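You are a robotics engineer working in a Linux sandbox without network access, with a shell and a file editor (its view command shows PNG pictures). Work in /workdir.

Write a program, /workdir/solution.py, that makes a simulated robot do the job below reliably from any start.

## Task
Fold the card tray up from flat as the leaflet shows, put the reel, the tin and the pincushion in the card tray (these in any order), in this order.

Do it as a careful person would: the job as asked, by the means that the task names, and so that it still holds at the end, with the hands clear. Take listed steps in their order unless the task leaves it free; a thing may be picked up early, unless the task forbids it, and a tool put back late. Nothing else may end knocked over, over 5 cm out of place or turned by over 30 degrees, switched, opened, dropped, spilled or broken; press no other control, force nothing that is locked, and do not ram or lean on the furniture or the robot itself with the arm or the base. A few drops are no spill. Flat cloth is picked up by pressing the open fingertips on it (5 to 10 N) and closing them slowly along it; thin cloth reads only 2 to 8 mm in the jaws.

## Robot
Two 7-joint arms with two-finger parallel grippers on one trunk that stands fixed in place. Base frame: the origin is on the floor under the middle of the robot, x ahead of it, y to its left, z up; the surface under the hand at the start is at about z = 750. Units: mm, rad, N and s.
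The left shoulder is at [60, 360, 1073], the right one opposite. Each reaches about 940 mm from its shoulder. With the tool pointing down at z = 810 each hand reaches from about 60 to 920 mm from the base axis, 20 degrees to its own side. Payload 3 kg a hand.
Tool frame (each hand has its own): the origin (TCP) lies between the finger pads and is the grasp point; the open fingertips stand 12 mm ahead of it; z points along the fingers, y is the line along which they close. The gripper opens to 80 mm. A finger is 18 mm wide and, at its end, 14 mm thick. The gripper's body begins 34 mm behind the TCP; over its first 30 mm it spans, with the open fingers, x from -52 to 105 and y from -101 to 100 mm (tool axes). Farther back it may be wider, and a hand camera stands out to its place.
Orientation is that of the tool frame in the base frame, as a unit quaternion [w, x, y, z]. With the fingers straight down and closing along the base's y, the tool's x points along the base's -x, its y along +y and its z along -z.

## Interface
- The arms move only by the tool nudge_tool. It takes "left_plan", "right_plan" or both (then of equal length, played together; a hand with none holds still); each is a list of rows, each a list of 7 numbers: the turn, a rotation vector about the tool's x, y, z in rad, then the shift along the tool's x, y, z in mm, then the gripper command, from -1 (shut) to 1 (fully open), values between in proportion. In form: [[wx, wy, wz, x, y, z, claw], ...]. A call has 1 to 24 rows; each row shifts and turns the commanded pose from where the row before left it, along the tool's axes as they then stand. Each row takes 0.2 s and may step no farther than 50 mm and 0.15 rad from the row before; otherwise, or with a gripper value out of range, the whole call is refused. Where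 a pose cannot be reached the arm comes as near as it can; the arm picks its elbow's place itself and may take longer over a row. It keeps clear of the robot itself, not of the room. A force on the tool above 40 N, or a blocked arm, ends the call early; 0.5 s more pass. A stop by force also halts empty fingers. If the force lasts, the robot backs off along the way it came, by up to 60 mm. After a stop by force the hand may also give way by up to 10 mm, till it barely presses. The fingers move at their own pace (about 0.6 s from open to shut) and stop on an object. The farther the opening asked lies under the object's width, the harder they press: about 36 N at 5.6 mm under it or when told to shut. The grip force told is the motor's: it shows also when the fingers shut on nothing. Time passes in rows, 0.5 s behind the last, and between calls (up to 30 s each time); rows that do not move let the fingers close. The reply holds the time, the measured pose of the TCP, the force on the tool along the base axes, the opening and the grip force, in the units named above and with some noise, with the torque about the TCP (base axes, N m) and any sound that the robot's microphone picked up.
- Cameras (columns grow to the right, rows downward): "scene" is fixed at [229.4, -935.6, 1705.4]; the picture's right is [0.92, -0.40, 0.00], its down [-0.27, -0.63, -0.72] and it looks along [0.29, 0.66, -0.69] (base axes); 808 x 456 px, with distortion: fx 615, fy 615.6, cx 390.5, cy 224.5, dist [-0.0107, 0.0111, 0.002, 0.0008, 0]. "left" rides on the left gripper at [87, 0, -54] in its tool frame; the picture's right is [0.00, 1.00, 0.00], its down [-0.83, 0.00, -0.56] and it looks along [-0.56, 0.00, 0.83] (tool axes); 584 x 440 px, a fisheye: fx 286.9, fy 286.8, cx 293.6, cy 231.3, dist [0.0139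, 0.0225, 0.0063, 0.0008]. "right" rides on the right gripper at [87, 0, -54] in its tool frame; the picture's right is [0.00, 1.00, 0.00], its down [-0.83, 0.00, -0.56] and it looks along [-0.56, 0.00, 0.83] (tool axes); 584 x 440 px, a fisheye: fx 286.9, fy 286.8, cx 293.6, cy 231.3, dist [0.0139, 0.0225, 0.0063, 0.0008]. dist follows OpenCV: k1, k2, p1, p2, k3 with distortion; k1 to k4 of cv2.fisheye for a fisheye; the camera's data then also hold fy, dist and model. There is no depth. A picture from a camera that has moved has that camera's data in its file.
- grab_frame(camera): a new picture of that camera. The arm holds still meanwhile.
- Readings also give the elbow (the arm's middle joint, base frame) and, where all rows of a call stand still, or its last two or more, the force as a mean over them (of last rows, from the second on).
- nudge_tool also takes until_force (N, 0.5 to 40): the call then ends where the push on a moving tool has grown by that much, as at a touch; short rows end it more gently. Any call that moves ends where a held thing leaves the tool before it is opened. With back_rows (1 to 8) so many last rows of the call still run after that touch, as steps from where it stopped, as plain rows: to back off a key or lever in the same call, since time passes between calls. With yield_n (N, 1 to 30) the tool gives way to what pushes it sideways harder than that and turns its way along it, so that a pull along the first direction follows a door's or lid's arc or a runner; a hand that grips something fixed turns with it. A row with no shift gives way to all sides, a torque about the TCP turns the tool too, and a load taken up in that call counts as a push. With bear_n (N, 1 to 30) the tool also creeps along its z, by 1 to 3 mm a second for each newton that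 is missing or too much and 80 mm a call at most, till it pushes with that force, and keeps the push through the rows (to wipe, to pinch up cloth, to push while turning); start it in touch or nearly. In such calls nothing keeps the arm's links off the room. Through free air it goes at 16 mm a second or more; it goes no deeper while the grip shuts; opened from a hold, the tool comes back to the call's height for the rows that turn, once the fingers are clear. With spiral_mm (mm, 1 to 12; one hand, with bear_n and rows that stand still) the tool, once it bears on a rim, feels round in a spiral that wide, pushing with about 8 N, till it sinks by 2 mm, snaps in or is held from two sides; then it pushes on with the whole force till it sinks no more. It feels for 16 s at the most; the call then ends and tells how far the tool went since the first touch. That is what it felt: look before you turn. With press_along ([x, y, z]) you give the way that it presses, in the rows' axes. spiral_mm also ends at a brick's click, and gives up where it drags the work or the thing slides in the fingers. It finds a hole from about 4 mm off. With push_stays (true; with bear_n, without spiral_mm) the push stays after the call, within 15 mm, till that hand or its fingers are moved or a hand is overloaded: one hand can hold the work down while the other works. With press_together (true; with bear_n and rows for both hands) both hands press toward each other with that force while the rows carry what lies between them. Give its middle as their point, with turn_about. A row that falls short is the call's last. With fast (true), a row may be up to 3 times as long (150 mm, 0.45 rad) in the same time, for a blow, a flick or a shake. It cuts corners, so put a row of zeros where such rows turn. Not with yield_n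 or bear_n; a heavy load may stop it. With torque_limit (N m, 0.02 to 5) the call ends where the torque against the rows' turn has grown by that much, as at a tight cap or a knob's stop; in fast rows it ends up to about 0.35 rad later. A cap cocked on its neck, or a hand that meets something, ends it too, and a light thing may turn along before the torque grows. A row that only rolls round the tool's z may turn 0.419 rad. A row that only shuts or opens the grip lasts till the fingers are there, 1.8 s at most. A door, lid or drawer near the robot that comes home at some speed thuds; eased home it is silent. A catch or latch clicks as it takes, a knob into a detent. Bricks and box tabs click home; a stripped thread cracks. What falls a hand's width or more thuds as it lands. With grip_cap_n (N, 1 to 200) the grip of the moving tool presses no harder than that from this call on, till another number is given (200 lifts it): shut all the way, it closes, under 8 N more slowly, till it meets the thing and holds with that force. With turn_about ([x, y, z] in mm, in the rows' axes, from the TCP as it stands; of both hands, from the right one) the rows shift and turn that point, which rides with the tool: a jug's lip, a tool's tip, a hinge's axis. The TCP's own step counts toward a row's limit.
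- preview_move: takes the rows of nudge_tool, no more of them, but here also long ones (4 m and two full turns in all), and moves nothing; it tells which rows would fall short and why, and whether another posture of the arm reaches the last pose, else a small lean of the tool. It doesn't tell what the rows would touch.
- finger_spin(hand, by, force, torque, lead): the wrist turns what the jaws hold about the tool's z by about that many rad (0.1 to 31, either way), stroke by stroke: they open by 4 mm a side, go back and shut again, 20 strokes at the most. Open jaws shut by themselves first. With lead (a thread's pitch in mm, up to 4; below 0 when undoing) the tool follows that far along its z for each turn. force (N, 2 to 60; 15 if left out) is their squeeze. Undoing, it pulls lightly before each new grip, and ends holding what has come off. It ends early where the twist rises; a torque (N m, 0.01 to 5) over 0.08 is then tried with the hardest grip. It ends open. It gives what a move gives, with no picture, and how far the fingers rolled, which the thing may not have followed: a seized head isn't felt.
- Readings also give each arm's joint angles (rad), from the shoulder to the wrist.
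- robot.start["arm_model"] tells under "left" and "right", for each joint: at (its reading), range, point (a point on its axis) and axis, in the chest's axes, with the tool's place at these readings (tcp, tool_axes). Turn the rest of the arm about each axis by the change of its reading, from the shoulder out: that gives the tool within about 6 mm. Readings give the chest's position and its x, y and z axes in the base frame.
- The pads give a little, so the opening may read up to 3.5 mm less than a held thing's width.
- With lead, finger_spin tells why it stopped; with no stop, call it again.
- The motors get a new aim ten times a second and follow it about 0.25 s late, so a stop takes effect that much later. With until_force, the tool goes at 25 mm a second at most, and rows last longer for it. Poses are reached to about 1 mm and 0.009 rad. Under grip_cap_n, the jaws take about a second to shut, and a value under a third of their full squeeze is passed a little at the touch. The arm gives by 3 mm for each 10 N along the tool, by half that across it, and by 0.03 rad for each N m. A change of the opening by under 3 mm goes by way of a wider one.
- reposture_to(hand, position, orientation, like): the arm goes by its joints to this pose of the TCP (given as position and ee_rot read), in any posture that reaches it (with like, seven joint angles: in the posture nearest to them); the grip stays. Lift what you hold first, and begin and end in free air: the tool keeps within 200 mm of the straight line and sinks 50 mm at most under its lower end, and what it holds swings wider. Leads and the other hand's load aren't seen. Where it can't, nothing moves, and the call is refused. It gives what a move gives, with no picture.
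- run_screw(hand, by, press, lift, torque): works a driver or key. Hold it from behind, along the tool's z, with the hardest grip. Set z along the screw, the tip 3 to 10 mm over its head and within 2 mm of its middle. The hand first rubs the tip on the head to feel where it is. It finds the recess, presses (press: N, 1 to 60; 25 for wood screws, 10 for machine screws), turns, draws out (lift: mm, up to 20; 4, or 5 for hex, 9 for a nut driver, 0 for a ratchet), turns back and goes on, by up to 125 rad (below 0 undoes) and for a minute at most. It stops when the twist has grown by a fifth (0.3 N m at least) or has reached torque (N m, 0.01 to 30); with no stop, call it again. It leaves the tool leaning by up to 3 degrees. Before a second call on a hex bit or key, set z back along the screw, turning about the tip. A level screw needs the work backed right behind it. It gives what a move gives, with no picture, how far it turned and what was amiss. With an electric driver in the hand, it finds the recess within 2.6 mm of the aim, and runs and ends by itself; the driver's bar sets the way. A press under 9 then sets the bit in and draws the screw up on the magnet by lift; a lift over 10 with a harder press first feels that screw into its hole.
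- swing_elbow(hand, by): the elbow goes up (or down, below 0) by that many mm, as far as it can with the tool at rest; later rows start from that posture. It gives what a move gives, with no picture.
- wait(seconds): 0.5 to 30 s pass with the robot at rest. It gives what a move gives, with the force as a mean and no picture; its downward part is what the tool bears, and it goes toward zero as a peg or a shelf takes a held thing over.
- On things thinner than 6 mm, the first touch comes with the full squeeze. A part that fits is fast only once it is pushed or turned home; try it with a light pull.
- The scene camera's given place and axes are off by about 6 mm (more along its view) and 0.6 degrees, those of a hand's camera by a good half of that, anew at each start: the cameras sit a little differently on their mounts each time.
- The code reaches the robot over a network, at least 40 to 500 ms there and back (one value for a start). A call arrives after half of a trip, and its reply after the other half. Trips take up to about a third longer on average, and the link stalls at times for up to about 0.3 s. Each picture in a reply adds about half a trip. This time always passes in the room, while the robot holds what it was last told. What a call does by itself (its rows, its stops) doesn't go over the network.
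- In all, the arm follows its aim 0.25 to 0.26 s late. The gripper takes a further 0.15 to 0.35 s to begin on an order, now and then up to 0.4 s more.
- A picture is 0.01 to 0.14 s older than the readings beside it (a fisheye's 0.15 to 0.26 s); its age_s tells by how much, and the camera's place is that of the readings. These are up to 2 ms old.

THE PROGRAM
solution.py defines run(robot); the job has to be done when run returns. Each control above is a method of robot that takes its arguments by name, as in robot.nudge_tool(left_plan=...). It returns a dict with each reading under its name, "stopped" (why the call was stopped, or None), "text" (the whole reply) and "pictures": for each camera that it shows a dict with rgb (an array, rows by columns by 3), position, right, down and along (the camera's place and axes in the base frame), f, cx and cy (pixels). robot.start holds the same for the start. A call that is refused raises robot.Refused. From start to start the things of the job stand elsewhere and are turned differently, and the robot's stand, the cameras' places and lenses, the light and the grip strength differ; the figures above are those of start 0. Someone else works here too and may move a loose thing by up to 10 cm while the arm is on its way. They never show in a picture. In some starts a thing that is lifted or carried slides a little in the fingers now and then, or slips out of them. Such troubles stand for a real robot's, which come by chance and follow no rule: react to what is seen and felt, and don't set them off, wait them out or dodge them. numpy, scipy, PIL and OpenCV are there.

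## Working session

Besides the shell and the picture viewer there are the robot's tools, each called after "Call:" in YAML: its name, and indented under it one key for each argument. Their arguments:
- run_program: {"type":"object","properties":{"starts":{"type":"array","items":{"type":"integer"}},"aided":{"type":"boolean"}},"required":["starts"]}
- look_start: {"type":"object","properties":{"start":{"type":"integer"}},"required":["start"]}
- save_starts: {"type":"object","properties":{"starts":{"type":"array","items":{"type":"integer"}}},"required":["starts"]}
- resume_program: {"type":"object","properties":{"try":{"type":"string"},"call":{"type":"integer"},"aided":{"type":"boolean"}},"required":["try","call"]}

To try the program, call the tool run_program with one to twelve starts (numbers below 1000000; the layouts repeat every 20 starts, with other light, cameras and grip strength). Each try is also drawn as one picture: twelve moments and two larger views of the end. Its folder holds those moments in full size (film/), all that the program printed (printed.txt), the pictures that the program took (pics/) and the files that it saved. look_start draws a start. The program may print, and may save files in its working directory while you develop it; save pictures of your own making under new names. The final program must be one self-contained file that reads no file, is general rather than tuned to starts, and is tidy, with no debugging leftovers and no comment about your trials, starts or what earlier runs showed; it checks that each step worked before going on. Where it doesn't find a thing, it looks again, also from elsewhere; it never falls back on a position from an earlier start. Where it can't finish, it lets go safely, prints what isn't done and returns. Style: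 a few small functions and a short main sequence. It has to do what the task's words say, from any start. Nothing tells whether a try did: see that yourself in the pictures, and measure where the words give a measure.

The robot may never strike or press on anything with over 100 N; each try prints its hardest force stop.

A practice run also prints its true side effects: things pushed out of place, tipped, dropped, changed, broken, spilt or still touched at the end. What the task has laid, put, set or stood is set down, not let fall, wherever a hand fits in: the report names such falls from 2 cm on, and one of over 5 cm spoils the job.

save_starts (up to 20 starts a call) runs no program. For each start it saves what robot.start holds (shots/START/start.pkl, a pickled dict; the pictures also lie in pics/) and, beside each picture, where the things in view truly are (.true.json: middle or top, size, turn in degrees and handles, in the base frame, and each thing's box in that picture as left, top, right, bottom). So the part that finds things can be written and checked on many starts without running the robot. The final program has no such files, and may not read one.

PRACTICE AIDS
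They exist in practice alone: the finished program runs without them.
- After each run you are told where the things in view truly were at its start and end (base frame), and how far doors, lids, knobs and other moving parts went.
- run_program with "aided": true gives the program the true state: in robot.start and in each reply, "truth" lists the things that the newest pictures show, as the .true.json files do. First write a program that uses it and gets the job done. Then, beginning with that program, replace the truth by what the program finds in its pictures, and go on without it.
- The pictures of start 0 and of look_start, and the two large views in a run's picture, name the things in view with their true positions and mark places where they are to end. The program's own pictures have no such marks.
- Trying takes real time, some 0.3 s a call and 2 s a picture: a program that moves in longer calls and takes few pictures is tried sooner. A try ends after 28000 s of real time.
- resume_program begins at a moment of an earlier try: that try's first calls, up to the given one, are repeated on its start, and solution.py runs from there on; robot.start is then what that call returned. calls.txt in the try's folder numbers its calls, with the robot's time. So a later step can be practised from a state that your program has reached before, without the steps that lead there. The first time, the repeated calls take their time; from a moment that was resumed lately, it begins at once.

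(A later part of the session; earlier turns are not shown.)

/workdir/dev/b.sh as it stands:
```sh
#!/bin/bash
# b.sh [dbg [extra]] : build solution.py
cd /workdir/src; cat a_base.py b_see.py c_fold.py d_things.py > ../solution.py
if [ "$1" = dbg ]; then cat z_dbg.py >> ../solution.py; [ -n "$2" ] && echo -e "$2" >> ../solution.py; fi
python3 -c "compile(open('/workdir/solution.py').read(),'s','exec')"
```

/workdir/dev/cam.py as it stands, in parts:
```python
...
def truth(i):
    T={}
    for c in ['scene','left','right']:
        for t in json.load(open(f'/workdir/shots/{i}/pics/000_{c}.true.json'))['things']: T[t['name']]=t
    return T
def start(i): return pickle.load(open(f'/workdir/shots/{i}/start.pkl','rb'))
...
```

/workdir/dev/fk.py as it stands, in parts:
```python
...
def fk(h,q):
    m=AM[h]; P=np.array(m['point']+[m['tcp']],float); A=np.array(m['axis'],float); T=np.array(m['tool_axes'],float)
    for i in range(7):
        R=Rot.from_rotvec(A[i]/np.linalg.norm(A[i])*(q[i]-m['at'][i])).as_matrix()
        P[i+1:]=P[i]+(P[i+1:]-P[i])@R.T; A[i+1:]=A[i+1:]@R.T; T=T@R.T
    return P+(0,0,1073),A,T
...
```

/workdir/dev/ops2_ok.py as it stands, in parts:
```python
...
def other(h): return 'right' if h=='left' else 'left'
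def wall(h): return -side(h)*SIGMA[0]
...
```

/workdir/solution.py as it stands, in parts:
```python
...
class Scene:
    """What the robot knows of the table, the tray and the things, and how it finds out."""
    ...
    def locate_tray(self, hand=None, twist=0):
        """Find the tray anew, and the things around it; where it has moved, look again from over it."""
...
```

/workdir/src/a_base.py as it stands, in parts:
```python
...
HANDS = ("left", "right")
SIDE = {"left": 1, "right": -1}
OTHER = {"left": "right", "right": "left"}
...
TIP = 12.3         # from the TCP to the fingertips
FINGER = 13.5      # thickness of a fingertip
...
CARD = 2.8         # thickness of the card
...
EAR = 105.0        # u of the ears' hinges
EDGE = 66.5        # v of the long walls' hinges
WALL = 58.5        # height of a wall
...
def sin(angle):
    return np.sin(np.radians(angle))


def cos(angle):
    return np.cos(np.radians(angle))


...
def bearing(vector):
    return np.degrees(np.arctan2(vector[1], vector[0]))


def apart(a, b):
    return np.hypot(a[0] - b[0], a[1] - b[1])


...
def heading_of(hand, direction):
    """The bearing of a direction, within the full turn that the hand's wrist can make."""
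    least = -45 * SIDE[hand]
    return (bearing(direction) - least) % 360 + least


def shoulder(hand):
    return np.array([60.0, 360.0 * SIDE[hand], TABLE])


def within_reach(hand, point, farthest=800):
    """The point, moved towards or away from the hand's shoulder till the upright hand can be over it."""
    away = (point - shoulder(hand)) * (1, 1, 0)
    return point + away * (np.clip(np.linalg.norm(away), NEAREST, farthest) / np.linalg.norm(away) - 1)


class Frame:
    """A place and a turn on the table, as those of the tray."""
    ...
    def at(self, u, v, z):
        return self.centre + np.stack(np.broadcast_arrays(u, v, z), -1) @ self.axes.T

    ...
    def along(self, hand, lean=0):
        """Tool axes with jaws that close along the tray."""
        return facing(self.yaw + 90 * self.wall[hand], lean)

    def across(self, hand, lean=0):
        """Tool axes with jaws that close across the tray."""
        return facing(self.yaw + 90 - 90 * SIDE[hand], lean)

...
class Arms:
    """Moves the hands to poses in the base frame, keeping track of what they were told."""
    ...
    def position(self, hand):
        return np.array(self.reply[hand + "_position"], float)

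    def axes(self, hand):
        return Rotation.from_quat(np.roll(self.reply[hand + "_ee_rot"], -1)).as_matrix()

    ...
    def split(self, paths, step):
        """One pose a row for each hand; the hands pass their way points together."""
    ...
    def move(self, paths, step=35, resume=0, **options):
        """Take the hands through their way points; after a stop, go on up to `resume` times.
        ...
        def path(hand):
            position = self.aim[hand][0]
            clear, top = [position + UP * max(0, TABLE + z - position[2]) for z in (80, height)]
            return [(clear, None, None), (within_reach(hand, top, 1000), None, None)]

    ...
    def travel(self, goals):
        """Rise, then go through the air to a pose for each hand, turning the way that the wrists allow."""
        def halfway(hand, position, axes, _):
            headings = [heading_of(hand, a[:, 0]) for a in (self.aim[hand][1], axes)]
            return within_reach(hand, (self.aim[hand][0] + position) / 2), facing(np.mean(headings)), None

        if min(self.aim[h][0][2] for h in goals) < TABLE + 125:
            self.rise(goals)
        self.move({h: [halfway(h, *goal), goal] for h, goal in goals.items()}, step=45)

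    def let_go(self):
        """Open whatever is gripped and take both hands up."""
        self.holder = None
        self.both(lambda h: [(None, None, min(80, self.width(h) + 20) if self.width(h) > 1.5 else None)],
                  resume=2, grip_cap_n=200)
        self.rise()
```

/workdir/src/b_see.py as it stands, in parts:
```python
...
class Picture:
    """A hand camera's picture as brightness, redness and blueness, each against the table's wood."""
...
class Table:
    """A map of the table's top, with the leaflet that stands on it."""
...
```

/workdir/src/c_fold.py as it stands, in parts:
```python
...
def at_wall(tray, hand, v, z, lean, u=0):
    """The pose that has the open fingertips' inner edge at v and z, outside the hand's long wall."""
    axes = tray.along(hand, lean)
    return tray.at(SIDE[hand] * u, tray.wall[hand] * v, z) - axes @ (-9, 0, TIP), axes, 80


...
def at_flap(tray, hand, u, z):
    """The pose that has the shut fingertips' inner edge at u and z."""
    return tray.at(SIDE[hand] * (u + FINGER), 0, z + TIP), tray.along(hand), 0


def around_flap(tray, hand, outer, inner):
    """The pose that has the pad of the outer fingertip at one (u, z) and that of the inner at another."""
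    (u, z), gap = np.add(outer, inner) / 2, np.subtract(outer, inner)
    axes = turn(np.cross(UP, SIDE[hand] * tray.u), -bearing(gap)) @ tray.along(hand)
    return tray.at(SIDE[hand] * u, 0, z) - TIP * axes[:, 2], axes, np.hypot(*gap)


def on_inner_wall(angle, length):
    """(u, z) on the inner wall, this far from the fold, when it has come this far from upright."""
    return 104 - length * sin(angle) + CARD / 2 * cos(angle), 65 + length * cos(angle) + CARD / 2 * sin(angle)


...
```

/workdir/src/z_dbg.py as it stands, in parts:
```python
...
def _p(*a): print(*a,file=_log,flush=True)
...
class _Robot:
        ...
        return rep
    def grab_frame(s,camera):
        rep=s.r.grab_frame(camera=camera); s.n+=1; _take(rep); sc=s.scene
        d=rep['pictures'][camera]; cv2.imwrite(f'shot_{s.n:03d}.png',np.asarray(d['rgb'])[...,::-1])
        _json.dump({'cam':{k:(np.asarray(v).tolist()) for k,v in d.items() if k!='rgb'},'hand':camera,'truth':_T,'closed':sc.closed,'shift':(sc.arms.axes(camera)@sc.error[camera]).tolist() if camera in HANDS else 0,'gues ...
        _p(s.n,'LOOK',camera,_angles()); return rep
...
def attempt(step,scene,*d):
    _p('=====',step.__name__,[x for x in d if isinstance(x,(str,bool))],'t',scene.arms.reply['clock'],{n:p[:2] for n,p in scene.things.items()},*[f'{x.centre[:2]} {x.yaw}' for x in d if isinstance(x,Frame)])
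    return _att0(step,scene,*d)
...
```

```bash
cd /workdir; cat > dev/t3.py <<'E'
import sys; sys.path.insert(0,'/workdir/dev')
from fk import *
exec(''.join(open('/workdir/src/'+f).read() for f in ('a_base.py','b_see.py','c_fold.py','d_things.py')))
def jac(h,q):
    P,A,T=fk(h,q); return P[7],T.T,np.vstack([np.cross(A,P[7]-P[:7]).T/300,A.T])
def ik(h,p,R,q=None,fix=True):
    s=-SIDE[h]
    if q is None:
        az=np.radians(bearing(p-shoulder(h))); q=np.array([s*az,.3,0,2.3,0,.6,s*(az-np.radians(heading_of(h,R[:,0]))+np.pi)])
    for i in range(40):
        t,T,J=jac(h,q); e=np.r_[(p-t)/300,Rotation.from_matrix(R@T.T).as_rotvec()]
        if np.linalg.norm(e)<1e-3: break
        if fix: J=J.copy(); J[:,2]=0
        d=np.linalg.pinv(J,1e-3)@e; q=q+d*min(1,.25/abs(d).max())
    return q
def pairs(t):
    def on_wall(hand,angle):
        lean, below = np.interp(angle, (72, 120), (0, 25)), np.interp(angle, (50, 75, 135), (10, 13, 20))
        slope= max(angle, 90 - lean)
        v = EDGE + WALL * cos(angle) + CARD / 2 * sin(angle) - below * cos(slope)
        z = CARD / 2 * (1 - cos(angle)) + WALL * sin(angle) - below * sin(slope)
        return at_wall(t, hand, v, max(z, 3), lean)
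    astride=lambda h:(t.at(SIDE[h]*78,t.wall[h]*67,32),t.across(h))
    def on_ear(hand,wall,hinge,angle):
        clear = FINGER * abs(cos(angle)) + 9 * sin(angle) + 1.5; ax=t.across(hand,10)
        return t.at(SIDE[hand]*(EAR + 42 * cos(angle) + clear * sin(angle)),wall * (hinge - 42 * sin(angle) + clear * cos(angle)),30)-TIP*ax[:,2],ax
    o={}
    o['crease']=[{h:at_wall(t,h,v,z,0) for h in HANDS} for v,z in((131,0),(115,32))]
    n,f=t.near,t.far
    o['bendN']=[{n:on_wall(n,a),f:at_wall(t,f,118,4,0)} for a in (22,72,90,120,148)]
    o['bendF']=[{f:on_wall(f,a),n:at_wall(t,n,66,15,20)} for a in (22,72,90,120,148)]
    for h,k in((n,'N'),(f,'F')):
        g=OTHER[h]
        o['ear'+k]=[{g:astride(g),h:on_ear(h,w,68,a)} for w in(1,-1) for a in(0,90,155)]
        o['flap'+k]=[{g:astride(g),h:p} for p in(at_flap(t,h,240,3),at_flap(t,h,73,99),around_flap(t,h,(132,57),on_inner_wall(52,32)),around_flap(t,h,(110,34),on_inner_wall(150,33)),(t.at(SIDE[h]*104,0,28),t.along(h)))]
    return o
if __name__=='__main__':
  for x,y,yaw in ((610,40,55),(550,0,55),(500,0,125),(500,-60,125),(460,0,125),(460,-50,125),(460,-100,125),(430,-110,126),(430,0,125),(440,-150,125),(460,50,125),(460,-50,115),(460,-50,135),(460,-50,145)):
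    t=Frame((x,y),yaw); out=[]; q4=0;q6=9;q2=9
    for k,L in pairs(t).items():
        best=(999,)
        for P in L:
            q={h:ik(h,*P[h][:2]) for h in HANDS}; best=min(best,clear(q['left'],q['right'],1)[0])
            q4=max(q4,*(q[h][3] for h in q)); q6=min(q6,*(q[h][5] for h in q)); q2=min(q2,*(q[h][1] for h in q))
        out.append(f'{k}:{best[0]}{best[1][0]}{best[2][0]}')
    print(x,y,yaw,*out,'q4 %.2f q6 %.2f q2 %.2f'%(q4,q6,q2))
E
python3 dev/t3.py
```

```text
610 40 55 crease:56lw bendN:31lw bendF:63lw earN:32wl flapN:39hl earF:46ww flapF:39lh q4 2.53 q6 -0.19 q2 0.40
550 0 55 crease:55lw bendN:30lw bendF:62lw earN:38wl flapN:39hl earF:44ww flapF:39lh q4 2.75 q6 -0.25 q2 0.29
500 0 125 crease:58wl bendN:33wl bendF:65wl earN:38lw flapN:39lh earF:48ww flapF:39hl q4 2.88 q6 -0.33 q2 0.20
500 -60 125 crease:65wl bendN:40wl bendF:71wl earN:27lw flapN:39lh earF:53lw flapF:39hl q4 2.79 q6 -0.40 q2 0.25
460 0 125 crease:61wl bendN:36wl bendF:67wl earN:38lw flapN:39lh earF:49ww flapF:39hl q4 2.98 q6 -0.39 q2 0.13
460 -50 125 crease:67wl bendN:42wl bendF:73wl earN:28lw flapN:39lh earF:60lw flapF:39hl q4 2.90 q6 -0.46 q2 0.20
460 -100 125 crease:73wl bendN:48wl bendF:79wl earN:18lw flapN:39lh earF:48lw flapF:39hl q4 2.86 q6 -0.52 q2 0.16
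430 -110 126 crease:78wl bendN:54wl bendF:85wl earN:14lw flapN:39lh earF:46lw flapF:39hl q4 2.95 q6 -0.59 q2 0.11
430 0 125 crease:63wl bendN:37ww bendF:36ww earN:37lw flapN:39lh earF:46ww flapF:39hl q4 3.05 q6 -0.16 q2 0.08
440 -150 125 crease:80wl bendN:56wl bendF:87wl earN:9lw flapN:39lh earF:37lw flapF:39hl q4 2.98 q6 -0.62 q2 0.09
460 50 125 crease:55wl bendN:30wl bendF:61wl earN:48lw flapN:39lh earF:14ww flapF:39hl q4 3.04 q6 -0.19 q2 0.06
460 -50 115 crease:54wl bendN:27ww bendF:29ww earN:40lw flapN:39lh earF:49ww flapF:39hl q4 2.84 q6 0.02 q2 0.21
460 -50 135 crease:82wl bendN:58wl bendF:88wl earN:16lw flapN:39lh earF:38lw flapF:39hl q4 2.92 q6 -0.45 q2 0.20
460 -50 145 crease:100wl bendN:24ww bendF:-17ww earN:6lw flapN:37lw earF:19lw flapF:31lw q4 2.89 q6 -0.06 q2 0.20
```

```bash
cd /workdir; cat > dev/t4.py <<'E'
import sys; sys.path.insert(0,'/workdir/dev')
from t3 import *
np.set_printoptions(precision=2,suppress=True,linewidth=200)
from scipy.spatial.transform import Slerp
def follow(h,q,p,R):
    t,T,_=jac(h,q); n=int(max(np.linalg.norm(p-t)/10,np.linalg.norm(Rotation.from_matrix(R@T.T).as_rotvec())/.05))+1
    S=Slerp([0,1],Rotation.from_matrix([T,R]))
    for k in np.arange(1,n+1)/n: q=ik(h,t+k*(p-t),S(k).as_matrix(),q,False)
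    return q
if __name__=='__main__':
  for run,a,b in(('048_start19',150,157),('048_start12',291,306),('048_start16',156,172)):
    J={int(l.split()[0]):np.array(l.split()[2:16],float) for l in open(f'/workdir/runs/{run}/joints.txt')}
    ns=[n for n in J if a<=n<=b]
    for h,sl in(('left',slice(0,7)),('right',slice(7,14))):
        for m,n in zip(ns,ns[1:]):
            t,T,_=jac(h,J[n][sl])
            if abs(J[n][sl]-J[m][sl]).max()>.1: print(run,h,n,J[n][sl],follow(h,J[m][sl],t,T))
E
python3 dev/t4.py
```

```text
048_start19 left 152 [ 1.06  0.68 -0.38  1.78  0.34  0.75 -2.02] [ 1.07  0.68 -0.39  1.78  0.35  0.75 -2.02]
048_start19 left 153 [ 1.03  0.81 -0.33  1.74  0.39  0.65 -2.05] [ 1.02  0.81 -0.33  1.74  0.38  0.65 -2.05]
048_start19 right 152 [-0.53 -0.25  1.24  3.    0.82  0.33 -0.71] [-0.53 -0.25  1.24  3.    0.81  0.32 -0.7 ]
048_start19 right 153 [-1.8  -0.26  2.57  2.88  1.24  0.14 -1.07] [-2.04 -0.22  2.78  2.9   1.13  0.09 -0.99]
048_start19 right 154 [-1.7  -0.31  2.46  2.83  1.24  0.2  -1.06] [-1.8  -0.28  2.55  2.84  1.19  0.17 -1.03]
048_start19 right 155 [-1.44 -0.24  2.14  2.84  0.93  0.25 -0.81] [-1.51 -0.21  2.19  2.85  0.86  0.22 -0.77]
048_start19 right 156 [-1.53 -0.23  2.25  2.83  1.07  0.19 -0.92] [-1.53 -0.23  2.26  2.83  1.06  0.19 -0.92]
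048_start12 left 296 [ 2.78 -0.19 -2.07  2.84 -0.66  0.27 -1.16] [ 2.83 -0.17 -2.1   2.84 -0.61  0.26 -1.2 ]
048_start12 left 297 [ 2.85 -0.52 -2.27  2.7  -1.34  0.4  -0.68] [ 3.18 -0.38 -2.56  2.73 -1.13  0.23 -0.8 ]
048_start12 left 298 [ 2.67 -0.71 -2.13  2.67 -1.5   0.59 -0.61] [ 2.88 -0.54 -2.3   2.68 -1.38  0.4  -0.65]
048_start12 left 300 [ 2.65 -0.7  -2.05  2.64 -1.38  0.62 -0.69] [ 2.65 -0.7  -2.05  2.64 -1.38  0.62 -0.69]
048_start12 left 303 [ 2.56 -0.67 -2.    2.72 -1.42  0.6  -0.67] [ 2.56 -0.65 -2.01  2.72 -1.41  0.59 -0.67]
048_start12 left 304 [ 2.62 -0.78 -2.07  2.65 -1.51  0.66 -0.61] [ 2.66 -0.73 -2.1   2.66 -1.49  0.62 -0.61]
048_start12 left 305 [ 2.53 -0.75 -1.77  2.54 -1.14  0.82 -0.83] [ 2.53 -0.75 -1.77  2.54 -1.14  0.82 -0.84]
048_start12 right 292 [-1.72 -0.13  2.17  2.76  0.35  0.33 -2.08] [-1.63 -0.15  2.1   2.75  0.41  0.34 -2.13]
048_start12 right 293 [-2.01 -0.35  2.57  2.66  0.84  0.26 -2.44] [-2.02 -0.35  2.57  2.66  0.83  0.26 -2.44]
048_start16 left 159 [ 0.07  0.78  0.1   1.58 -0.1   0.78 -0.49] [ 0.07  0.78  0.1   1.59 -0.11  0.78 -0.49]
048_start16 left 166 [ 0.07  0.85  0.1   1.56 -0.11  0.74 -0.49] [ 0.08  0.85  0.1   1.56 -0.11  0.74 -0.49]
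048_start16 left 168 [ 0.21  0.55  0.14  1.87 -0.11  0.73 -0.3 ] [ 0.21  0.55  0.14  1.87 -0.11  0.73 -0.3 ]
048_start16 left 170 [-0.06  0.74  0.35  1.67  0.25  1.02 -0.63] [-0.06  0.74  0.35  1.67  0.25  1.02 -0.63]
```

```bash
cd /workdir; nproc; cat > dev/t5.py <<'E'
import sys; sys.path.insert(0,'/workdir/dev')
from t4 import *
from multiprocessing import Pool
def seqs(t):
    o=pairs(t); n,f=t.near,t.far
    top={h:at_wall(t,h,135,125,0,90) for h in HANDS}; mid={h:at_wall(t,h,133,70,0) for h in HANDS}
    S={k:[top,mid]+o[k] for k in('crease','bendN','bendF')}
    for h,k in((n,'N'),(f,'F')):
        g=OTHER[h]; hi=(t.at(SIDE[g]*78,t.wall[g]*73,130),t.across(g))
        S['ear'+k]=[{g:hi,h:(t.at(SIDE[h]*160,0,137),t.across(h,10))}]+o['ear'+k]
        S['flap'+k]=[{g:hi,h:at_flap(t,h,237,125)}]+o['flap'+k]
    S['flapN']=S['flapN']+[{n:P[n],f:(t.at(SIDE[f]*107,0,72),t.across(f))} for P in o['flapN'][-3:]]
    return S
def ev(a):
    t=Frame(a[:2],a[2]); res={}; q4=0;q6=9; q5=0
    for k,L in seqs(t).items():
        q={h:ik(h,*L[0][h][:2]) for h in HANDS}
        for P in L[1:]:
            q={h:follow(h,q[h],*P[h][:2]) for h in HANDS}
            for c,p,r in clear(q['left'],q['right'],5):
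                kk=''.join(sorted(p[0]+r[0]))
                if kk not in('hh','hl'): res[kk]=min(res.get(kk,(999,)),(c,k))
            q4=max(q4,*(q[h][3] for h in q)); q6=min(q6,*(q[h][5] for h in q)); q5=max(q5,*(abs(q[h][4]) for h in q))
    return f'{a} q4 {q4:.2f} q6 {q6:.2f} q5 {q5:.2f} '+' '.join(f'{k}:{v[0]}{v[1]}' for k,v in sorted(res.items()) if v[0]<55)
if __name__=='__main__':
    A=[(x,y,yaw) for yaw in(125,) for x in(420,450,480,520,570,620,660) for y in(-120,-80,-40,0,40)]+[(450,y,yaw) for yaw in(112,118,132) for y in(-80,-40,0)]
    with Pool() as p: print('\n'.join(p.map(ev,A)))
E
time python3 dev/t5.py
```

```text
2
(420, -120, 125) q4 3.06 q6 -0.64 q5 0.62 lt:49earN lw:17earN
(420, -80, 125) q4 2.99 q6 -0.58 q5 0.64 lw:24earN
(420, -40, 125) q4 3.00 q6 -0.51 q5 0.65 lw:32earN
(420, 0, 125) q4 3.07 q6 -0.67 q5 2.55 lw:-4flapF tw:54flapF ww:6flapF
(420, 40, 125) q4 3.12 q6 -0.36 q5 2.46 lt:51bendN lw:35bendN tt:43earF tw:27earF ww:-4earF
(450, -120, 125) q4 2.98 q6 -0.57 q5 0.56 lt:51earN lw:18earN
(450, -80, 125) q4 2.91 q6 -0.52 q5 0.58 lw:25earN
(450, -40, 125) q4 2.94 q6 -0.46 q5 0.59 lw:33earN
(450, 0, 125) q4 3.00 q6 -0.57 q5 0.78 lw:38bendN ww:47flapF
(450, 40, 125) q4 3.05 q6 -0.75 q5 2.36 lt:48bendN lw:-2flapF tw:41earF ww:9flapF
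(480, -120, 125) q4 2.90 q6 -0.50 q5 0.51 lt:53earN lw:19earN
(480, -80, 125) q4 2.84 q6 -0.46 q5 0.53 lw:26earN
(480, -40, 125) q4 2.87 q6 -0.41 q5 0.53 lw:33earN ww:54earN
(480, 0, 125) q4 2.93 q6 -0.45 q5 0.64 lt:52bendN lw:36bendN ww:45flapF
(480, 40, 125) q4 2.98 q6 -0.79 q5 2.26 lt:45bendN lw:5flapF tw:49earF ww:9flapF
(520, -120, 125) q4 2.79 q6 -0.42 q5 0.45 lw:20earN ww:54flapN
(520, -80, 125) q4 2.73 q6 -0.39 q5 0.46 lw:27earN ww:53earN
(520, -40, 125) q4 2.77 q6 -0.35 q5 0.47 lw:34earN ww:50earN
(520, 0, 125) q4 2.83 q6 -0.34 q5 0.52 lt:48bendN lw:33bendN ww:45flapF
(520, 40, 125) q4 2.87 q6 -0.39 q5 0.89 lt:41bendN lw:29bendN ww:33earF
(570, -120, 125) q4 2.65 q6 -0.32 q5 0.39 lw:21earN ww:48flapN
(570, -80, 125) q4 2.59 q6 -0.30 q5 0.40 lw:27earN ww:48flapN
(570, -40, 125) q4 2.64 q6 -0.26 q5 0.40 lt:52bendN lw:34bendN ww:46earN
(570, 0, 125) q4 2.69 q6 -0.23 q5 0.45 lt:44bendN lw:30bendN ww:43earN
(570, 40, 125) q4 2.74 q6 -0.23 q5 0.64 lt:37bendN lw:26bendN ww:36earF
(620, -120, 125) q4 2.49 q6 -0.22 q5 0.34 lt:54flapN lw:22earN tw:52flapF ww:43flapN
(620, -80, 125) q4 2.44 q6 -0.20 q5 0.34 lw:28earN ww:42flapN
(620, -40, 125) q4 2.50 q6 -0.17 q5 0.35 lt:48bendN lw:31bendN ww:41flapN
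(620, 0, 125) q4 2.55 q6 -0.14 q5 0.42 lt:41bendN lw:28bendN ww:40earF
(620, 40, 125) q4 2.59 q6 -0.12 q5 0.53 lt:34bendN lw:24bendN ww:33earF
(660, -120, 125) q4 2.37 q6 -0.14 q5 0.30 lt:54flapN lw:23earN tw:47flapF ww:39flapN
(660, -80, 125) q4 2.32 q6 -0.13 q5 0.31 lt:54bendN lw:29earN tw:51flapF ww:38flapN
(660, -40, 125) q4 2.38 q6 -0.10 q5 0.32 lt:46bendN lw:30bendN tw:54flapF ww:37flapN
(660, 0, 125) q4 2.43 q6 -0.07 q5 0.39 lt:38bendN lw:26bendN ww:35flapN
(660, 40, 125) q4 2.46 q6 -0.04 q5 0.47 lt:31bendN lw:23bendN tw:53earF ww:30earF
(450, -80, 112) q4 2.90 q6 -0.49 q5 0.76 lt:43bendN lw:30bendN ww:43earN
(450, -40, 112) q4 2.86 q6 -0.41 q5 1.03 lt:37bendN lw:26bendN ww:41earN
(450, 0, 112) q4 2.91 q6 -0.33 q5 1.94 lt:31bendN lw:23bendN ww:24earF
(450, -80, 118) q4 2.91 q6 -0.51 q5 0.67 lw:33earN ww:51earN
(450, -40, 118) q4 2.90 q6 -0.44 q5 0.69 lt:49bendN lw:33bendN ww:49earN
(450, 0, 118) q4 2.96 q6 -0.82 q5 2.20 lt:42bendN lw:6flapF ww:20flapF
(450, -80, 132) q4 2.91 q6 -0.51 q5 0.51 lt:51earN lw:18earN
(450, -40, 132) q4 2.95 q6 -0.46 q5 0.52 lw:25earN
(450, 0, 132) q4 3.03 q6 -0.51 q5 0.52 lw:32earN
real	0m9.931s
user	0m18.334s
sys	0m0.052s
```

```bash
cd /workdir; python3 - <<'E'
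import sys; sys.path.insert(0,'dev')
import cam,numpy as np
exec(''.join(open('/workdir/src/'+f).read() for f in ('a_base.py','b_see.py','c_fold.py','d_things.py')))
for i in range(20):
    T=cam.truth(i); s=cam.start(i); P=[Picture(s['pictures'][h]) for h in HANDS]; tb=Table(P)
    L=T.get('leaflet'); lf=(tb.maps['leaflet']<0)&(tb.points[...,0]-np.percentile(tb.points[tb.top][:,0],1)<630); p=tb.points[lf]
    print(i,'edge',np.percentile(tb.points[tb.top][:,0],1),'mapped x',p[:,0].min(),'y',p[:,1].min(),p[:,1].max(),L and {k:L[k] for k in L if k in('centre','size','yaw','tilt')},T['card tray']['centre'][:2])
print(L)
E
```

```text
0 edge 372.0 mapped x 588.0 y -520.0 28.0 None [562.0, -28.0]
1 edge 304.0 mapped x 688.0 y -224.0 344.0 None [509.0, 111.0]
2 edge 396.0 mapped x 656.0 y -16.0 560.0 None [552.0, 45.0]
3 edge 484.0 mapped x 852.0 y -624.0 28.0 None [687.0, -63.0]
4 edge 348.0 mapped x 756.0 y -452.0 196.0 None [566.0, 66.0]
5 edge 400.0 mapped x 804.0 y 100.0 240.0 None [618.0, 15.0]
6 edge 356.0 mapped x 752.0 y -360.0 220.0 {'centre': [869.0, -8.0, 883.0], 'size': [420.0, 193.0, 265.0], 'yaw': -96.0, 'tilt': 0} [565.0, -183.0]
7 edge 452.0 mapped x 792.0 y -40.0 448.0 None [617.0, 1.0]
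8 edge 416.0 mapped x 764.0 y -416.0 264.0 None [538.0, 32.0]
9 edge 448.0 mapped x 816.0 y -412.0 136.0 None [656.0, -37.0]
10 edge 372.0 mapped x 764.0 y -556.0 164.0 None [562.0, -11.0]
11 edge 408.0 mapped x 824.0 y -32.0 604.0 None [534.0, 67.0]
12 edge 392.0 mapped x 664.0 y -120.0 612.0 {'centre': [755.0, 85.0, 883.0], 'size': [420.0, 193.0, 265.0], 'yaw': -90.0, 'tilt': 0} [468.0, -33.0]
13 edge 316.0 mapped x 672.0 y -468.0 292.0 {'centre': [771.0, 93.0, 883.0], 'size': [420.0, 193.0, 265.0], 'yaw': -91.0, 'tilt': 0} [444.0, 48.0]
14 edge 400.0 mapped x 876.0 y -196.0 24.0 None [574.0, -32.0]
15 edge 452.0 mapped x 856.0 y 120.0 448.0 None [634.0, 183.0]
16 edge 496.0 mapped x 876.0 y -420.0 -252.0 None [733.0, -23.0]
17 edge 400.0 mapped x 816.0 y -200.0 296.0 None [645.0, 57.0]
18 edge 392.0 mapped x 744.0 y -252.0 280.0 {'centre': [900.0, -22.0, 883.0], 'size': [420.0, 193.0, 265.0], 'yaw': -109.0, 'tilt': 0} [458.0, 69.0]
19 edge 384.0 mapped x 648.0 y -360.0 432.0 {'centre': [748.0, 42.0, 883.0], 'size': [420.0, 193.0, 265.0], 'yaw': -92.0, 'tilt': 0} [469.0, 57.0]
{'name': 'leaflet', 'centre': [748.0, 42.0, 883.0], 'size': [420.0, 193.0, 265.0], 'yaw': -92.0, 'tilt': 0, 'foot_top_z': [750.0, 1015.0], 'box': [353, 204, 642, 468]}
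```

View /workdir/runs/048_start12/film.png

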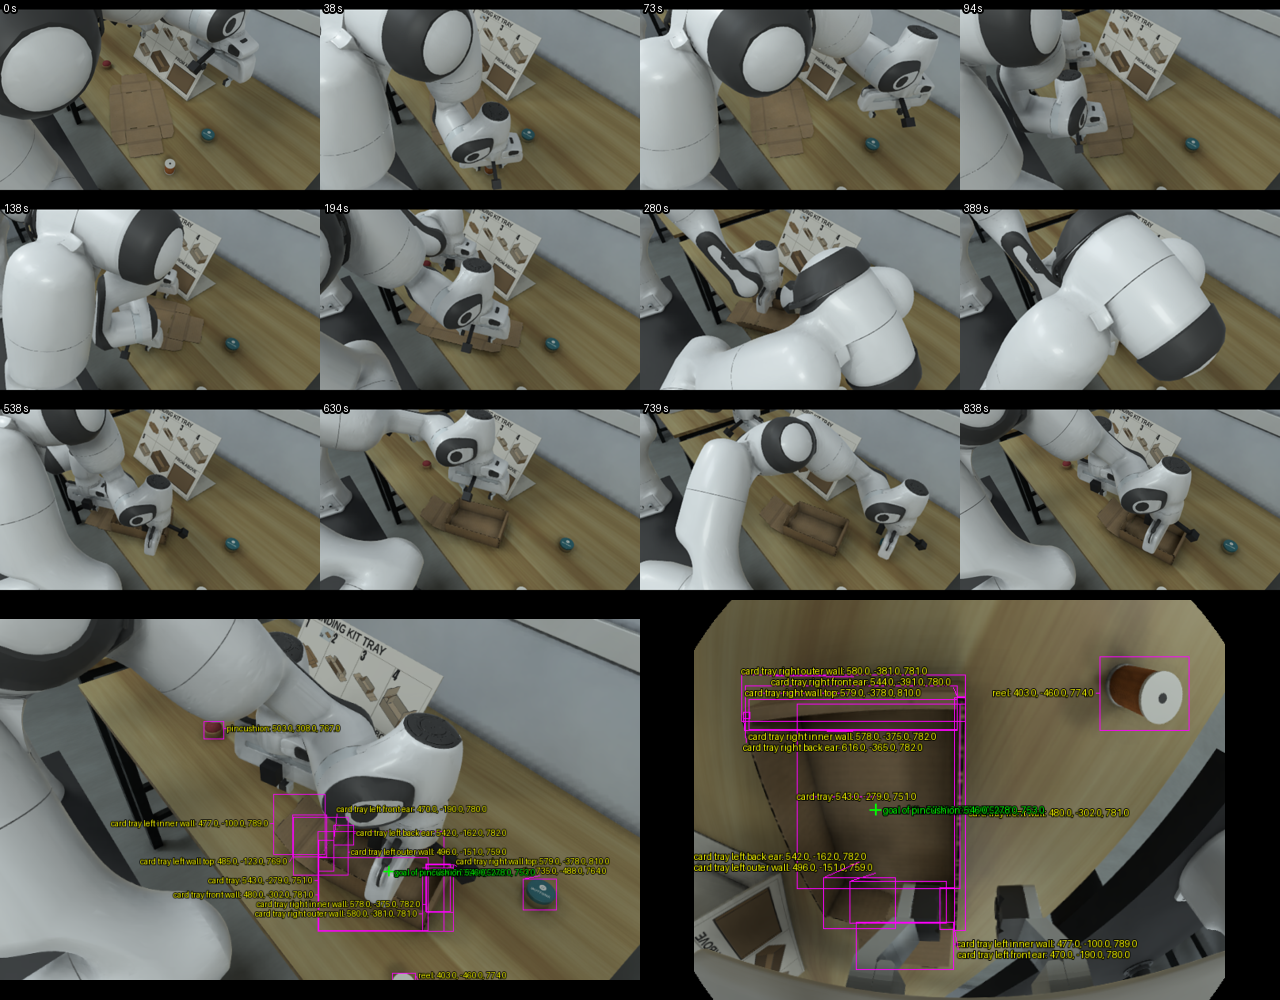

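```bash
cd /workdir; cat > dev/t6.py <<'E'
import sys; sys.path.insert(0,'/workdir/dev')
from t5 import *
def ev2(a):
    t=Frame(a[:2],a[2]); out=[]
    for k,L in seqs(t).items():
        L[0]={h:(within_reach(h,p[0]),p[1]) for h,p in L[0].items()}
        q={h:ik(h,*L[0][h][:2]) for h in HANDS}; q4=0;q6=(9,);q5=0;c=(99,)
        for i,P in enumerate(L[1:]):
            q={h:follow(h,q[h],*P[h][:2]) for h in HANDS}
            c=min([c]+[(x,p[0]+r[0]) for x,p,r in clear(q['left'],q['right'],5) if ''.join(sorted(p[0]+r[0])) not in('hh','hl')])
            q4=max(q4,*(q[h][3] for h in q)); q6=min(q6,*((round(q[h][5],2),i) for h in q)); q5=max(q5,*(abs(q[h][4]) for h in q))
        out.append(f'{k} {q4:.2f} {q5:.1f} {q6[0]}@{q6[1]} {c[0]}{c[-1]}')
    return f'{a} '+' | '.join(out)
if __name__=='__main__':
    A=[(x,y,yaw) for yaw in(120,125,130) for x in(400,420) for y in(-90,-70,-50,-30)]
    with Pool() as p: print('\n'.join(p.map(ev2,A)))
E
python3 dev/t6.py
```

```text
(400, -90, 120) crease 3.05 0.3 -0.08@1 71wl | bendN 3.05 0.6 -0.65@5 46wl | bendF 3.05 2.5 0.15@1 38ww | earN 2.77 0.6 0.27@0 26lw | flapN 2.63 0.8 0.21@4 50lw | earF 2.81 0.0 -0.07@0 69lw | flapF 2.93 0.4 -0.44@2 74hc
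(400, -70, 120) crease 3.01 0.3 -0.05@1 68wl | bendN 3.01 0.5 -0.6@5 44wl | bendF 3.01 2.5 0.13@1 32ww | earN 2.76 0.6 0.27@0 30lw | flapN 2.60 0.8 0.23@4 54lw | earF 2.81 0.1 -0.1@0 74lw | flapF 2.97 0.5 -0.47@2 68ww
(400, -50, 120) crease 2.96 0.2 -0.02@1 66wl | bendN 2.96 0.5 -0.55@5 42wl | bendF 2.96 0.9 -0.64@1 73wl | earN 2.74 0.6 0.27@0 35lw | flapN 2.63 0.8 0.24@4 59lw | earF 2.85 0.3 -0.13@0 79lw | flapF 3.01 0.6 -0.52@2 62ww
(400, -30, 120) crease 2.92 0.2 0.01@1 64wl | bendN 2.92 0.4 -0.5@5 39wl | bendF 2.92 0.8 -0.53@1 71wl | earN 2.72 0.6 0.26@0 39lw | flapN 2.68 0.8 0.26@0 63lw | earF 2.85 0.8 -0.16@0 55ww | flapF 3.04 2.0 -0.75@4 -6wl
(420, -90, 120) crease 3.00 0.3 -0.05@1 68wl | bendN 3.00 0.4 -0.59@5 44wl | bendF 3.00 0.8 -0.67@1 75wl | earN 2.72 0.6 0.29@2 27lw | flapN 2.58 0.7 0.24@4 51lw | earF 2.75 0.1 -0.05@0 66lw | flapF 2.89 0.4 -0.41@2 70ww
(420, -70, 120) crease 2.96 0.2 -0.02@1 66wl | bendN 2.96 0.4 -0.55@5 42wl | bendF 2.96 0.7 -0.57@1 73wl | earN 2.70 0.6 0.29@0 32lw | flapN 2.55 0.7 0.26@4 55lw | earF 2.78 0.2 -0.08@0 71lw | flapF 2.93 0.5 -0.43@2 65ww
(420, -50, 120) crease 2.92 0.2 0.0@1 64wl | bendN 2.92 0.4 -0.51@5 40wl | bendF 2.92 0.7 -0.5@1 71wl | earN 2.69 0.6 0.29@0 36lw | flapN 2.59 0.7 0.27@4 59lw | earF 2.82 0.4 -0.11@0 76lw | flapF 2.97 0.6 -0.47@2 59ww
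(420, -30, 120) crease 2.88 0.2 0.03@1 62wl | bendN 2.88 0.3 -0.47@5 37wl | bendF 2.88 0.6 -0.43@1 69wl | earN 2.67 0.6 0.29@0 40lw | flapN 2.63 0.7 0.29@0 64lw | earF 2.84 0.6 -0.13@0 58ww | flapF 3.00 0.8 -0.58@2 55ww
(400, -90, 125) crease 3.05 0.3 -0.08@1 78wl | bendN 3.05 0.5 -0.64@5 54wl | bendF 3.05 0.4 -0.59@1 85wl | earN 2.73 0.5 0.29@2 22lw | flapN 2.61 0.7 0.23@4 43lw | earF 2.79 0.3 -0.05@0 58lw | flapF 2.94 0.1 -0.45@2 72lw
(400, -70, 125) crease 3.01 0.3 -0.06@1 76wl | bendN 3.01 0.4 -0.6@5 52wl | bendF 3.01 0.8 -0.66@1 83wl | earN 2.71 0.5 0.3@0 26lw | flapN 2.59 0.7 0.24@4 48lw | earF 2.78 0.3 -0.08@0 63lw | flapF 2.98 0.3 -0.48@2 74hc
(400, -50, 125) crease 2.97 0.2 -0.03@1 73wl | bendN 2.97 0.4 -0.56@5 49wl | bendF 2.97 0.7 -0.57@1 81wl | earN 2.70 0.5 0.28@0 30lw | flapN 2.64 0.7 0.26@4 53lw | earF 2.84 0.3 -0.12@0 68lw | flapF 3.02 0.5 -0.51@2 73ww
(400, -30, 125) crease 2.93 0.2 -0.0@1 71wl | bendN 2.93 0.4 -0.52@5 47wl | bendF 2.93 0.6 -0.5@1 78wl | earN 2.68 0.5 0.25@0 34lw | flapN 2.68 0.7 0.25@0 57lw | earF 2.89 0.3 -0.15@0 73lw | flapF 3.06 0.7 -0.56@2 61ww
(420, -90, 125) crease 3.01 0.3 -0.05@1 76wl | bendN 3.01 0.3 -0.59@5 52wl | bendF 3.01 0.4 -0.53@1 83wl | earN 2.67 0.5 0.32@2 22lw | flapN 2.55 0.6 0.26@4 43lw | earF 2.73 0.1 -0.04@0 55lw | flapF 2.90 0.2 -0.42@2 69lw
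(420, -70, 125) crease 2.97 0.2 -0.03@1 74wl | bendN 2.97 0.3 -0.56@5 50wl | bendF 2.97 0.4 -0.51@1 81wl | earN 2.66 0.5 0.32@0 26lw | flapN 2.55 0.6 0.27@4 47lw | earF 2.76 0.1 -0.07@0 60lw | flapF 2.94 0.3 -0.45@2 74hc
(420, -50, 125) crease 2.93 0.2 -0.0@1 71wl | bendN 2.93 0.3 -0.53@5 47wl | bendF 2.93 0.4 -0.48@1 78wl | earN 2.64 0.5 0.3@0 30lw | flapN 2.59 0.7 0.29@4 52lw | earF 2.81 0.1 -0.1@0 65lw | flapF 2.98 0.4 -0.48@2 68ww
(420, -30, 125) crease 2.88 0.2 0.02@1 69wl | bendN 2.88 0.3 -0.49@5 45wl | bendF 2.88 0.4 -0.44@1 76wl | earN 2.62 0.5 0.28@0 34lw | flapN 2.64 0.7 0.28@0 56lw | earF 2.86 0.2 -0.13@0 70lw | flapF 3.02 0.6 -0.52@2 58ww
(400, -90, 130) crease 3.05 0.3 -0.09@1 86wl | bendN 3.05 0.3 -0.63@5 63wl | bendF 3.05 0.4 -0.56@1 94wl | earN 2.68 0.5 0.31@0 17lw | flapN 2.59 0.6 0.24@4 36lw | earF 2.76 0.4 -0.05@3 47lw | flapF 2.94 0.2 -0.45@2 61lw
(400, -70, 130) crease 3.02 0.3 -0.06@1 84wl | bendN 3.02 0.3 -0.6@5 60wl | bendF 3.02 0.4 -0.53@1 91wl | earN 2.66 0.5 0.29@0 21lw | flapN 2.59 0.6 0.26@4 41lw | earF 2.75 0.5 -0.07@3 52lw | flapF 2.98 0.1 -0.48@2 66lw
(400, -50, 130) crease 2.98 0.2 -0.03@1 81wl | bendN 2.98 0.3 -0.57@5 57wl | bendF 2.98 0.4 -0.51@1 89wl | earN 2.65 0.5 0.26@0 25lw | flapN 2.64 0.6 0.26@0 45lw | earF 2.77 0.7 -0.08@0 57lw | flapF 3.03 0.0 -0.51@2 71lw
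(400, -30, 130) crease 2.93 0.2 -0.0@1 78wl | bendN 2.93 0.3 -0.53@5 55wl | bendF 2.93 0.4 -0.48@1 86wl | earN 2.63 0.5 0.24@0 28lw | flapN 2.69 0.6 0.24@0 49lw | earF 2.79 0.9 -0.11@0 61lw | flapF 3.07 0.2 -0.54@2 74hc
(420, -90, 130) crease 3.01 0.2 -0.05@1 84wl | bendN 3.01 0.2 -0.59@5 60wl | bendF 3.01 0.4 -0.52@1 91wl | earN 2.62 0.4 0.34@0 17lw | flapN 2.53 0.6 0.27@4 36lw | earF 2.71 0.3 -0.02@3 44lw | flapF 2.91 0.1 -0.43@2 58lw
(420, -70, 130) crease 2.97 0.2 -0.03@1 82wl | bendN 2.97 0.2 -0.56@5 58wl | bendF 2.97 0.4 -0.49@1 89wl | earN 2.61 0.4 0.31@0 21lw | flapN 2.55 0.6 0.29@4 40lw | earF 2.72 0.4 -0.04@0 49lw | flapF 2.95 0.0 -0.46@2 63lw
(420, -50, 130) crease 2.93 0.2 -0.0@1 79wl | bendN 2.93 0.2 -0.53@5 55wl | bendF 2.93 0.4 -0.46@1 86wl | earN 2.59 0.4 0.29@0 25lw | flapN 2.60 0.6 0.29@0 44lw | earF 2.77 0.4 -0.08@0 54lw | flapF 2.99 0.1 -0.48@2 68lw
(420, -30, 130) crease 2.89 0.2 0.02@1 76wl | bendN 2.89 0.2 -0.5@5 52wl | bendF 2.89 0.4 -0.43@1 84wl | earN 2.57 0.4 0.27@0 29lw | flapN 2.64 0.6 0.27@0 48lw | earF 2.82 0.5 -0.11@0 59lw | flapF 3.03 0.3 -0.51@2 72lw
```

```bash
cd /workdir; python3 - <<'E'
import re
p='src/a_base.py'; s=open(p).read()
s=s.replace('''        self.move({h: [halfway(h, *goal), goal] for h, goal in goals.items()}, step=45)
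''','''        self.move({h: [halfway(h, *goal), goal] for h, goal in goals.items()}, step=45)
        for hand in goals:
            self.raise_elbow(hand)

    def raise_elbow(self, hand):
        """Bring a twisted arm back into one upright plane, where it leaves room for the other."""
        joints, (position, axes, _) = self.reply[hand + "_joint angles"], self.aim[hand]
        if max(abs(joints[2]), abs(joints[4])) > 0.25:
            swing = -SIDE[hand] * np.radians(bearing(position - shoulder(hand)))
            roll = swing + SIDE[hand] * np.radians(heading_of(hand, axes[:, 0]) - 180)
            tilt = (apart(position, shoulder(hand)) - 450) / 400
            like = [float(x) for x in (swing, tilt, 0, joints[3], 0, joints[5], roll)]
            orientation = np.roll(Rotation.from_matrix(axes).as_quat(), 1).tolist()
            with contextlib.suppress(self.robot.Refused):
                self.reply = self.robot.reposture_to(hand=hand, position=position.tolist(), orientation=orientation,
                                                     like=like)
''')
open(p,'w').write(s)
p='src/z_dbg.py'; s=open(p).read()
s=s.replace('''    def grab_frame(s,camera):''','''    def reposture_to(s,**k):
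        h=k['hand']; old=s.scene.arms.reply
        try: rep=s.r.reposture_to(**k)
        except s.Refused as e: _p('   REPOSTURE refused',k,e); raise
        s.n+=1; _p(s.n,'reposture',h,np.round(old[h+'_joint angles'],2).tolist(),'->',np.round(rep[h+'_joint angles'],2).tolist(),'err',np.array(rep[h+'_position'])-k['position'],'dt %.1f'%(rep['clock']-old['clock']),rep['stopped'] or '',rep['text'] if VERBOSE else ''); return rep
    def grab_frame(s,camera):''').replace("_T={};","VERBOSE=False; _T={};")
open(p,'w').write(s)
E
cat > dev/x3.py <<'E'
VERBOSE=True
def _run0(robot):
    scene=Scene(Arms(robot)); scene.tray=Frame((430,-111),126.4); scene.flat=False; scene.closed=['right']
    scene.things={}
    scene.locate_tray()
    attempt(close_end,scene,'left')
    scene.locate_tray()
E
dev/b.sh dbg; cat dev/x3.py >> solution.py; sed -n 283,292p runs/048_start12/calls.txt | cut -c1-200
```

```text
283 505.3 s nudge_tool
284 506.1 s nudge_tool
285 507.7 s nudge_tool
286 508.8 s nudge_tool
287 510.2 s nudge_tool
288 512.4 s nudge_tool
289 513.2 s nudge_tool
290 513.3 s grab_frame
291 518.1 s nudge_tool
292 519.2 s nudge_tool
```

Call:
resume_program:
  try: "048_start12"
  call: 287
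  aided: true

```text
start 12: the program ran to its end; ended at 731 s after 120 calls; force stops 2, the hardest at 40 N; side effects: none; picture: runs/049_start12/film.png
truly, at the start (base frame, mm): card tray middle [468.0, -33.0, 751.0], turned -118.0 degrees; reel middle [388.0, -329.0, 774.0], turned 157.0 degrees; card tray inside top [472.0, -34.0, 753.0], turned -118.0 degrees; tin middle [591.0, -314.0, 764.0], turned -74.0 degrees; pincushion middle [503.0, 308.0, 767.0], turned 132.0 degrees; leaflet middle [755.0, 85.0, 883.0], turned -90.0 degrees; card tray left wall top middle [548.0, 118.0, 751.0], turned to 0.0 degrees (shut 90.0, open 0.0); card tray left outer wall middle [533.0, 89.0, 751.0], turned to 0.0 degrees (shut 90.0, open 0.0); card tray left inner wall middle [563.0, 146.0, 751.0], turned to 0.0 degrees (shut 90.0, open 0.0); card tray left back ear middle [615.0, 42.0, 751.0], turned to 0.0 degrees (shut 90.0, open 0.0); card tray left front ear middle [448.0, 131.0, 751.0], turned to 0.0 degrees (shut 90.0, open 0.0); card tray right back ear middle [489.0, -196.0, 751.0], turned to 0.0 degrees (shut 90.0, open 0.0); card tray back wall middle [553.0, -77.0, 751.0], turned to 0.0 degrees (shut 90.0, open 0.0); card tray front wall middle [384.0, 12.0, 751.0], turned to 0.0 degrees (shut 90.0, open 0.0); card tray right wall top middle [389.0, -183.0, 751.0], turned to 0.0 degrees (shut 90.0, open 0.0); card tray right inner wall middle [374.0, -211.0, 751.0], turned to 0.0 degrees (shut 90.0, open 0.0)
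truly, at the end (base frame, mm): card tray middle [424.0, -116.0, 751.0], turned -57.0 degrees; reel middle [403.0, -460.0, 774.0], turned 158.0 degrees; card tray inside top [428.0, -113.0, 753.0], turned -57.0 degrees; tin middle [630.0, -398.0, 764.0], turned -74.0 degrees; pincushion middle [503.0, 308.0, 767.0], turned 132.0 degrees; card tray left wall top middle [367.0, -27.0, 810.0], turned to 86.7 degrees (shut 90.0, open 0.0); card tray right wall top middle [481.0, -204.0, 810.0], turned to 78.3 degrees (shut 90.0, open 0.0); card tray front wall middle [368.0, -152.0, 781.0], turned to 89.8 degrees (shut 90.0, open 0.0); card tray back wall middle [482.0, -78.0, 781.0], turned to 84.8 degrees (shut 90.0, open 0.0); card tray left inner wall middle [369.0, -30.0, 781.0], turned to 92.6 degrees (shut 90.0, open 0.0); card tray right inner wall middle [479.0, -201.0, 782.0], turned to 100.8 degrees (shut 90.0, open 0.0); card tray left outer wall middle [365.0, -24.0, 781.0], turned to 89.5 degrees (shut 90.0, open 0.0); card tray left back ear middle [400.0, -6.0, 782.0], turned to 89.5 degrees (shut 90.0, open 0.0); card tray left front ear middle [336.0, -47.0, 779.0], turned to 89.6 degrees (shut 90.0, open 0.0); card tray right outer wall middle [483.0, -207.0, 781.0], turned to 89.6 degrees (shut 90.0, open 0.0); card tray right back ear middle [514.0, -183.0, 782.0], turned to 89.6 degrees (shut 90.0, open 0.0)
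truly, parts that move: card tray left wall top turns from 90 (shut) to 0 (open) degrees: 0 at the start, 0 to 91.6 on the way, 86.7 at the end; card tray left outer wall turns from 90 (shut) to 0 (open) degrees: 0 at the start, 0 to 90 on the way, 89.5 at the end; card tray left inner wall turns from 90 (shut) to 0 (open) degrees: 0 at the start, 0 to 109.2 on the way, 92.6 at the end; card tray left back ear turns from 90 (shut) to 0 (open) degrees: 0 at the start, -3 to 149.7 on the way, 89.5 at the end; card tray left front ear turns from 90 (shut) to 0 (open) degrees: 0 at the start, -4 to 156.7 on the way, 89.6 at the end; card tray right back ear turns from 90 (shut) to 0 (open) degrees: 0 at the start, -3 to 157.7 on the way, 89.6 at the end; card tray back wall turns from 90 (shut) to 0 (open) degrees: 0 at the start, 0 to 137.6 on the way, 84.8 at the end; card tray front wall turns from 90 (shut) to 0 (open) degrees: 0 at the start, 0 to 138.4 on the way, 89.8 at the end
close_end: the tabs have not clicked
close_end: the flap's edge is not felt
```

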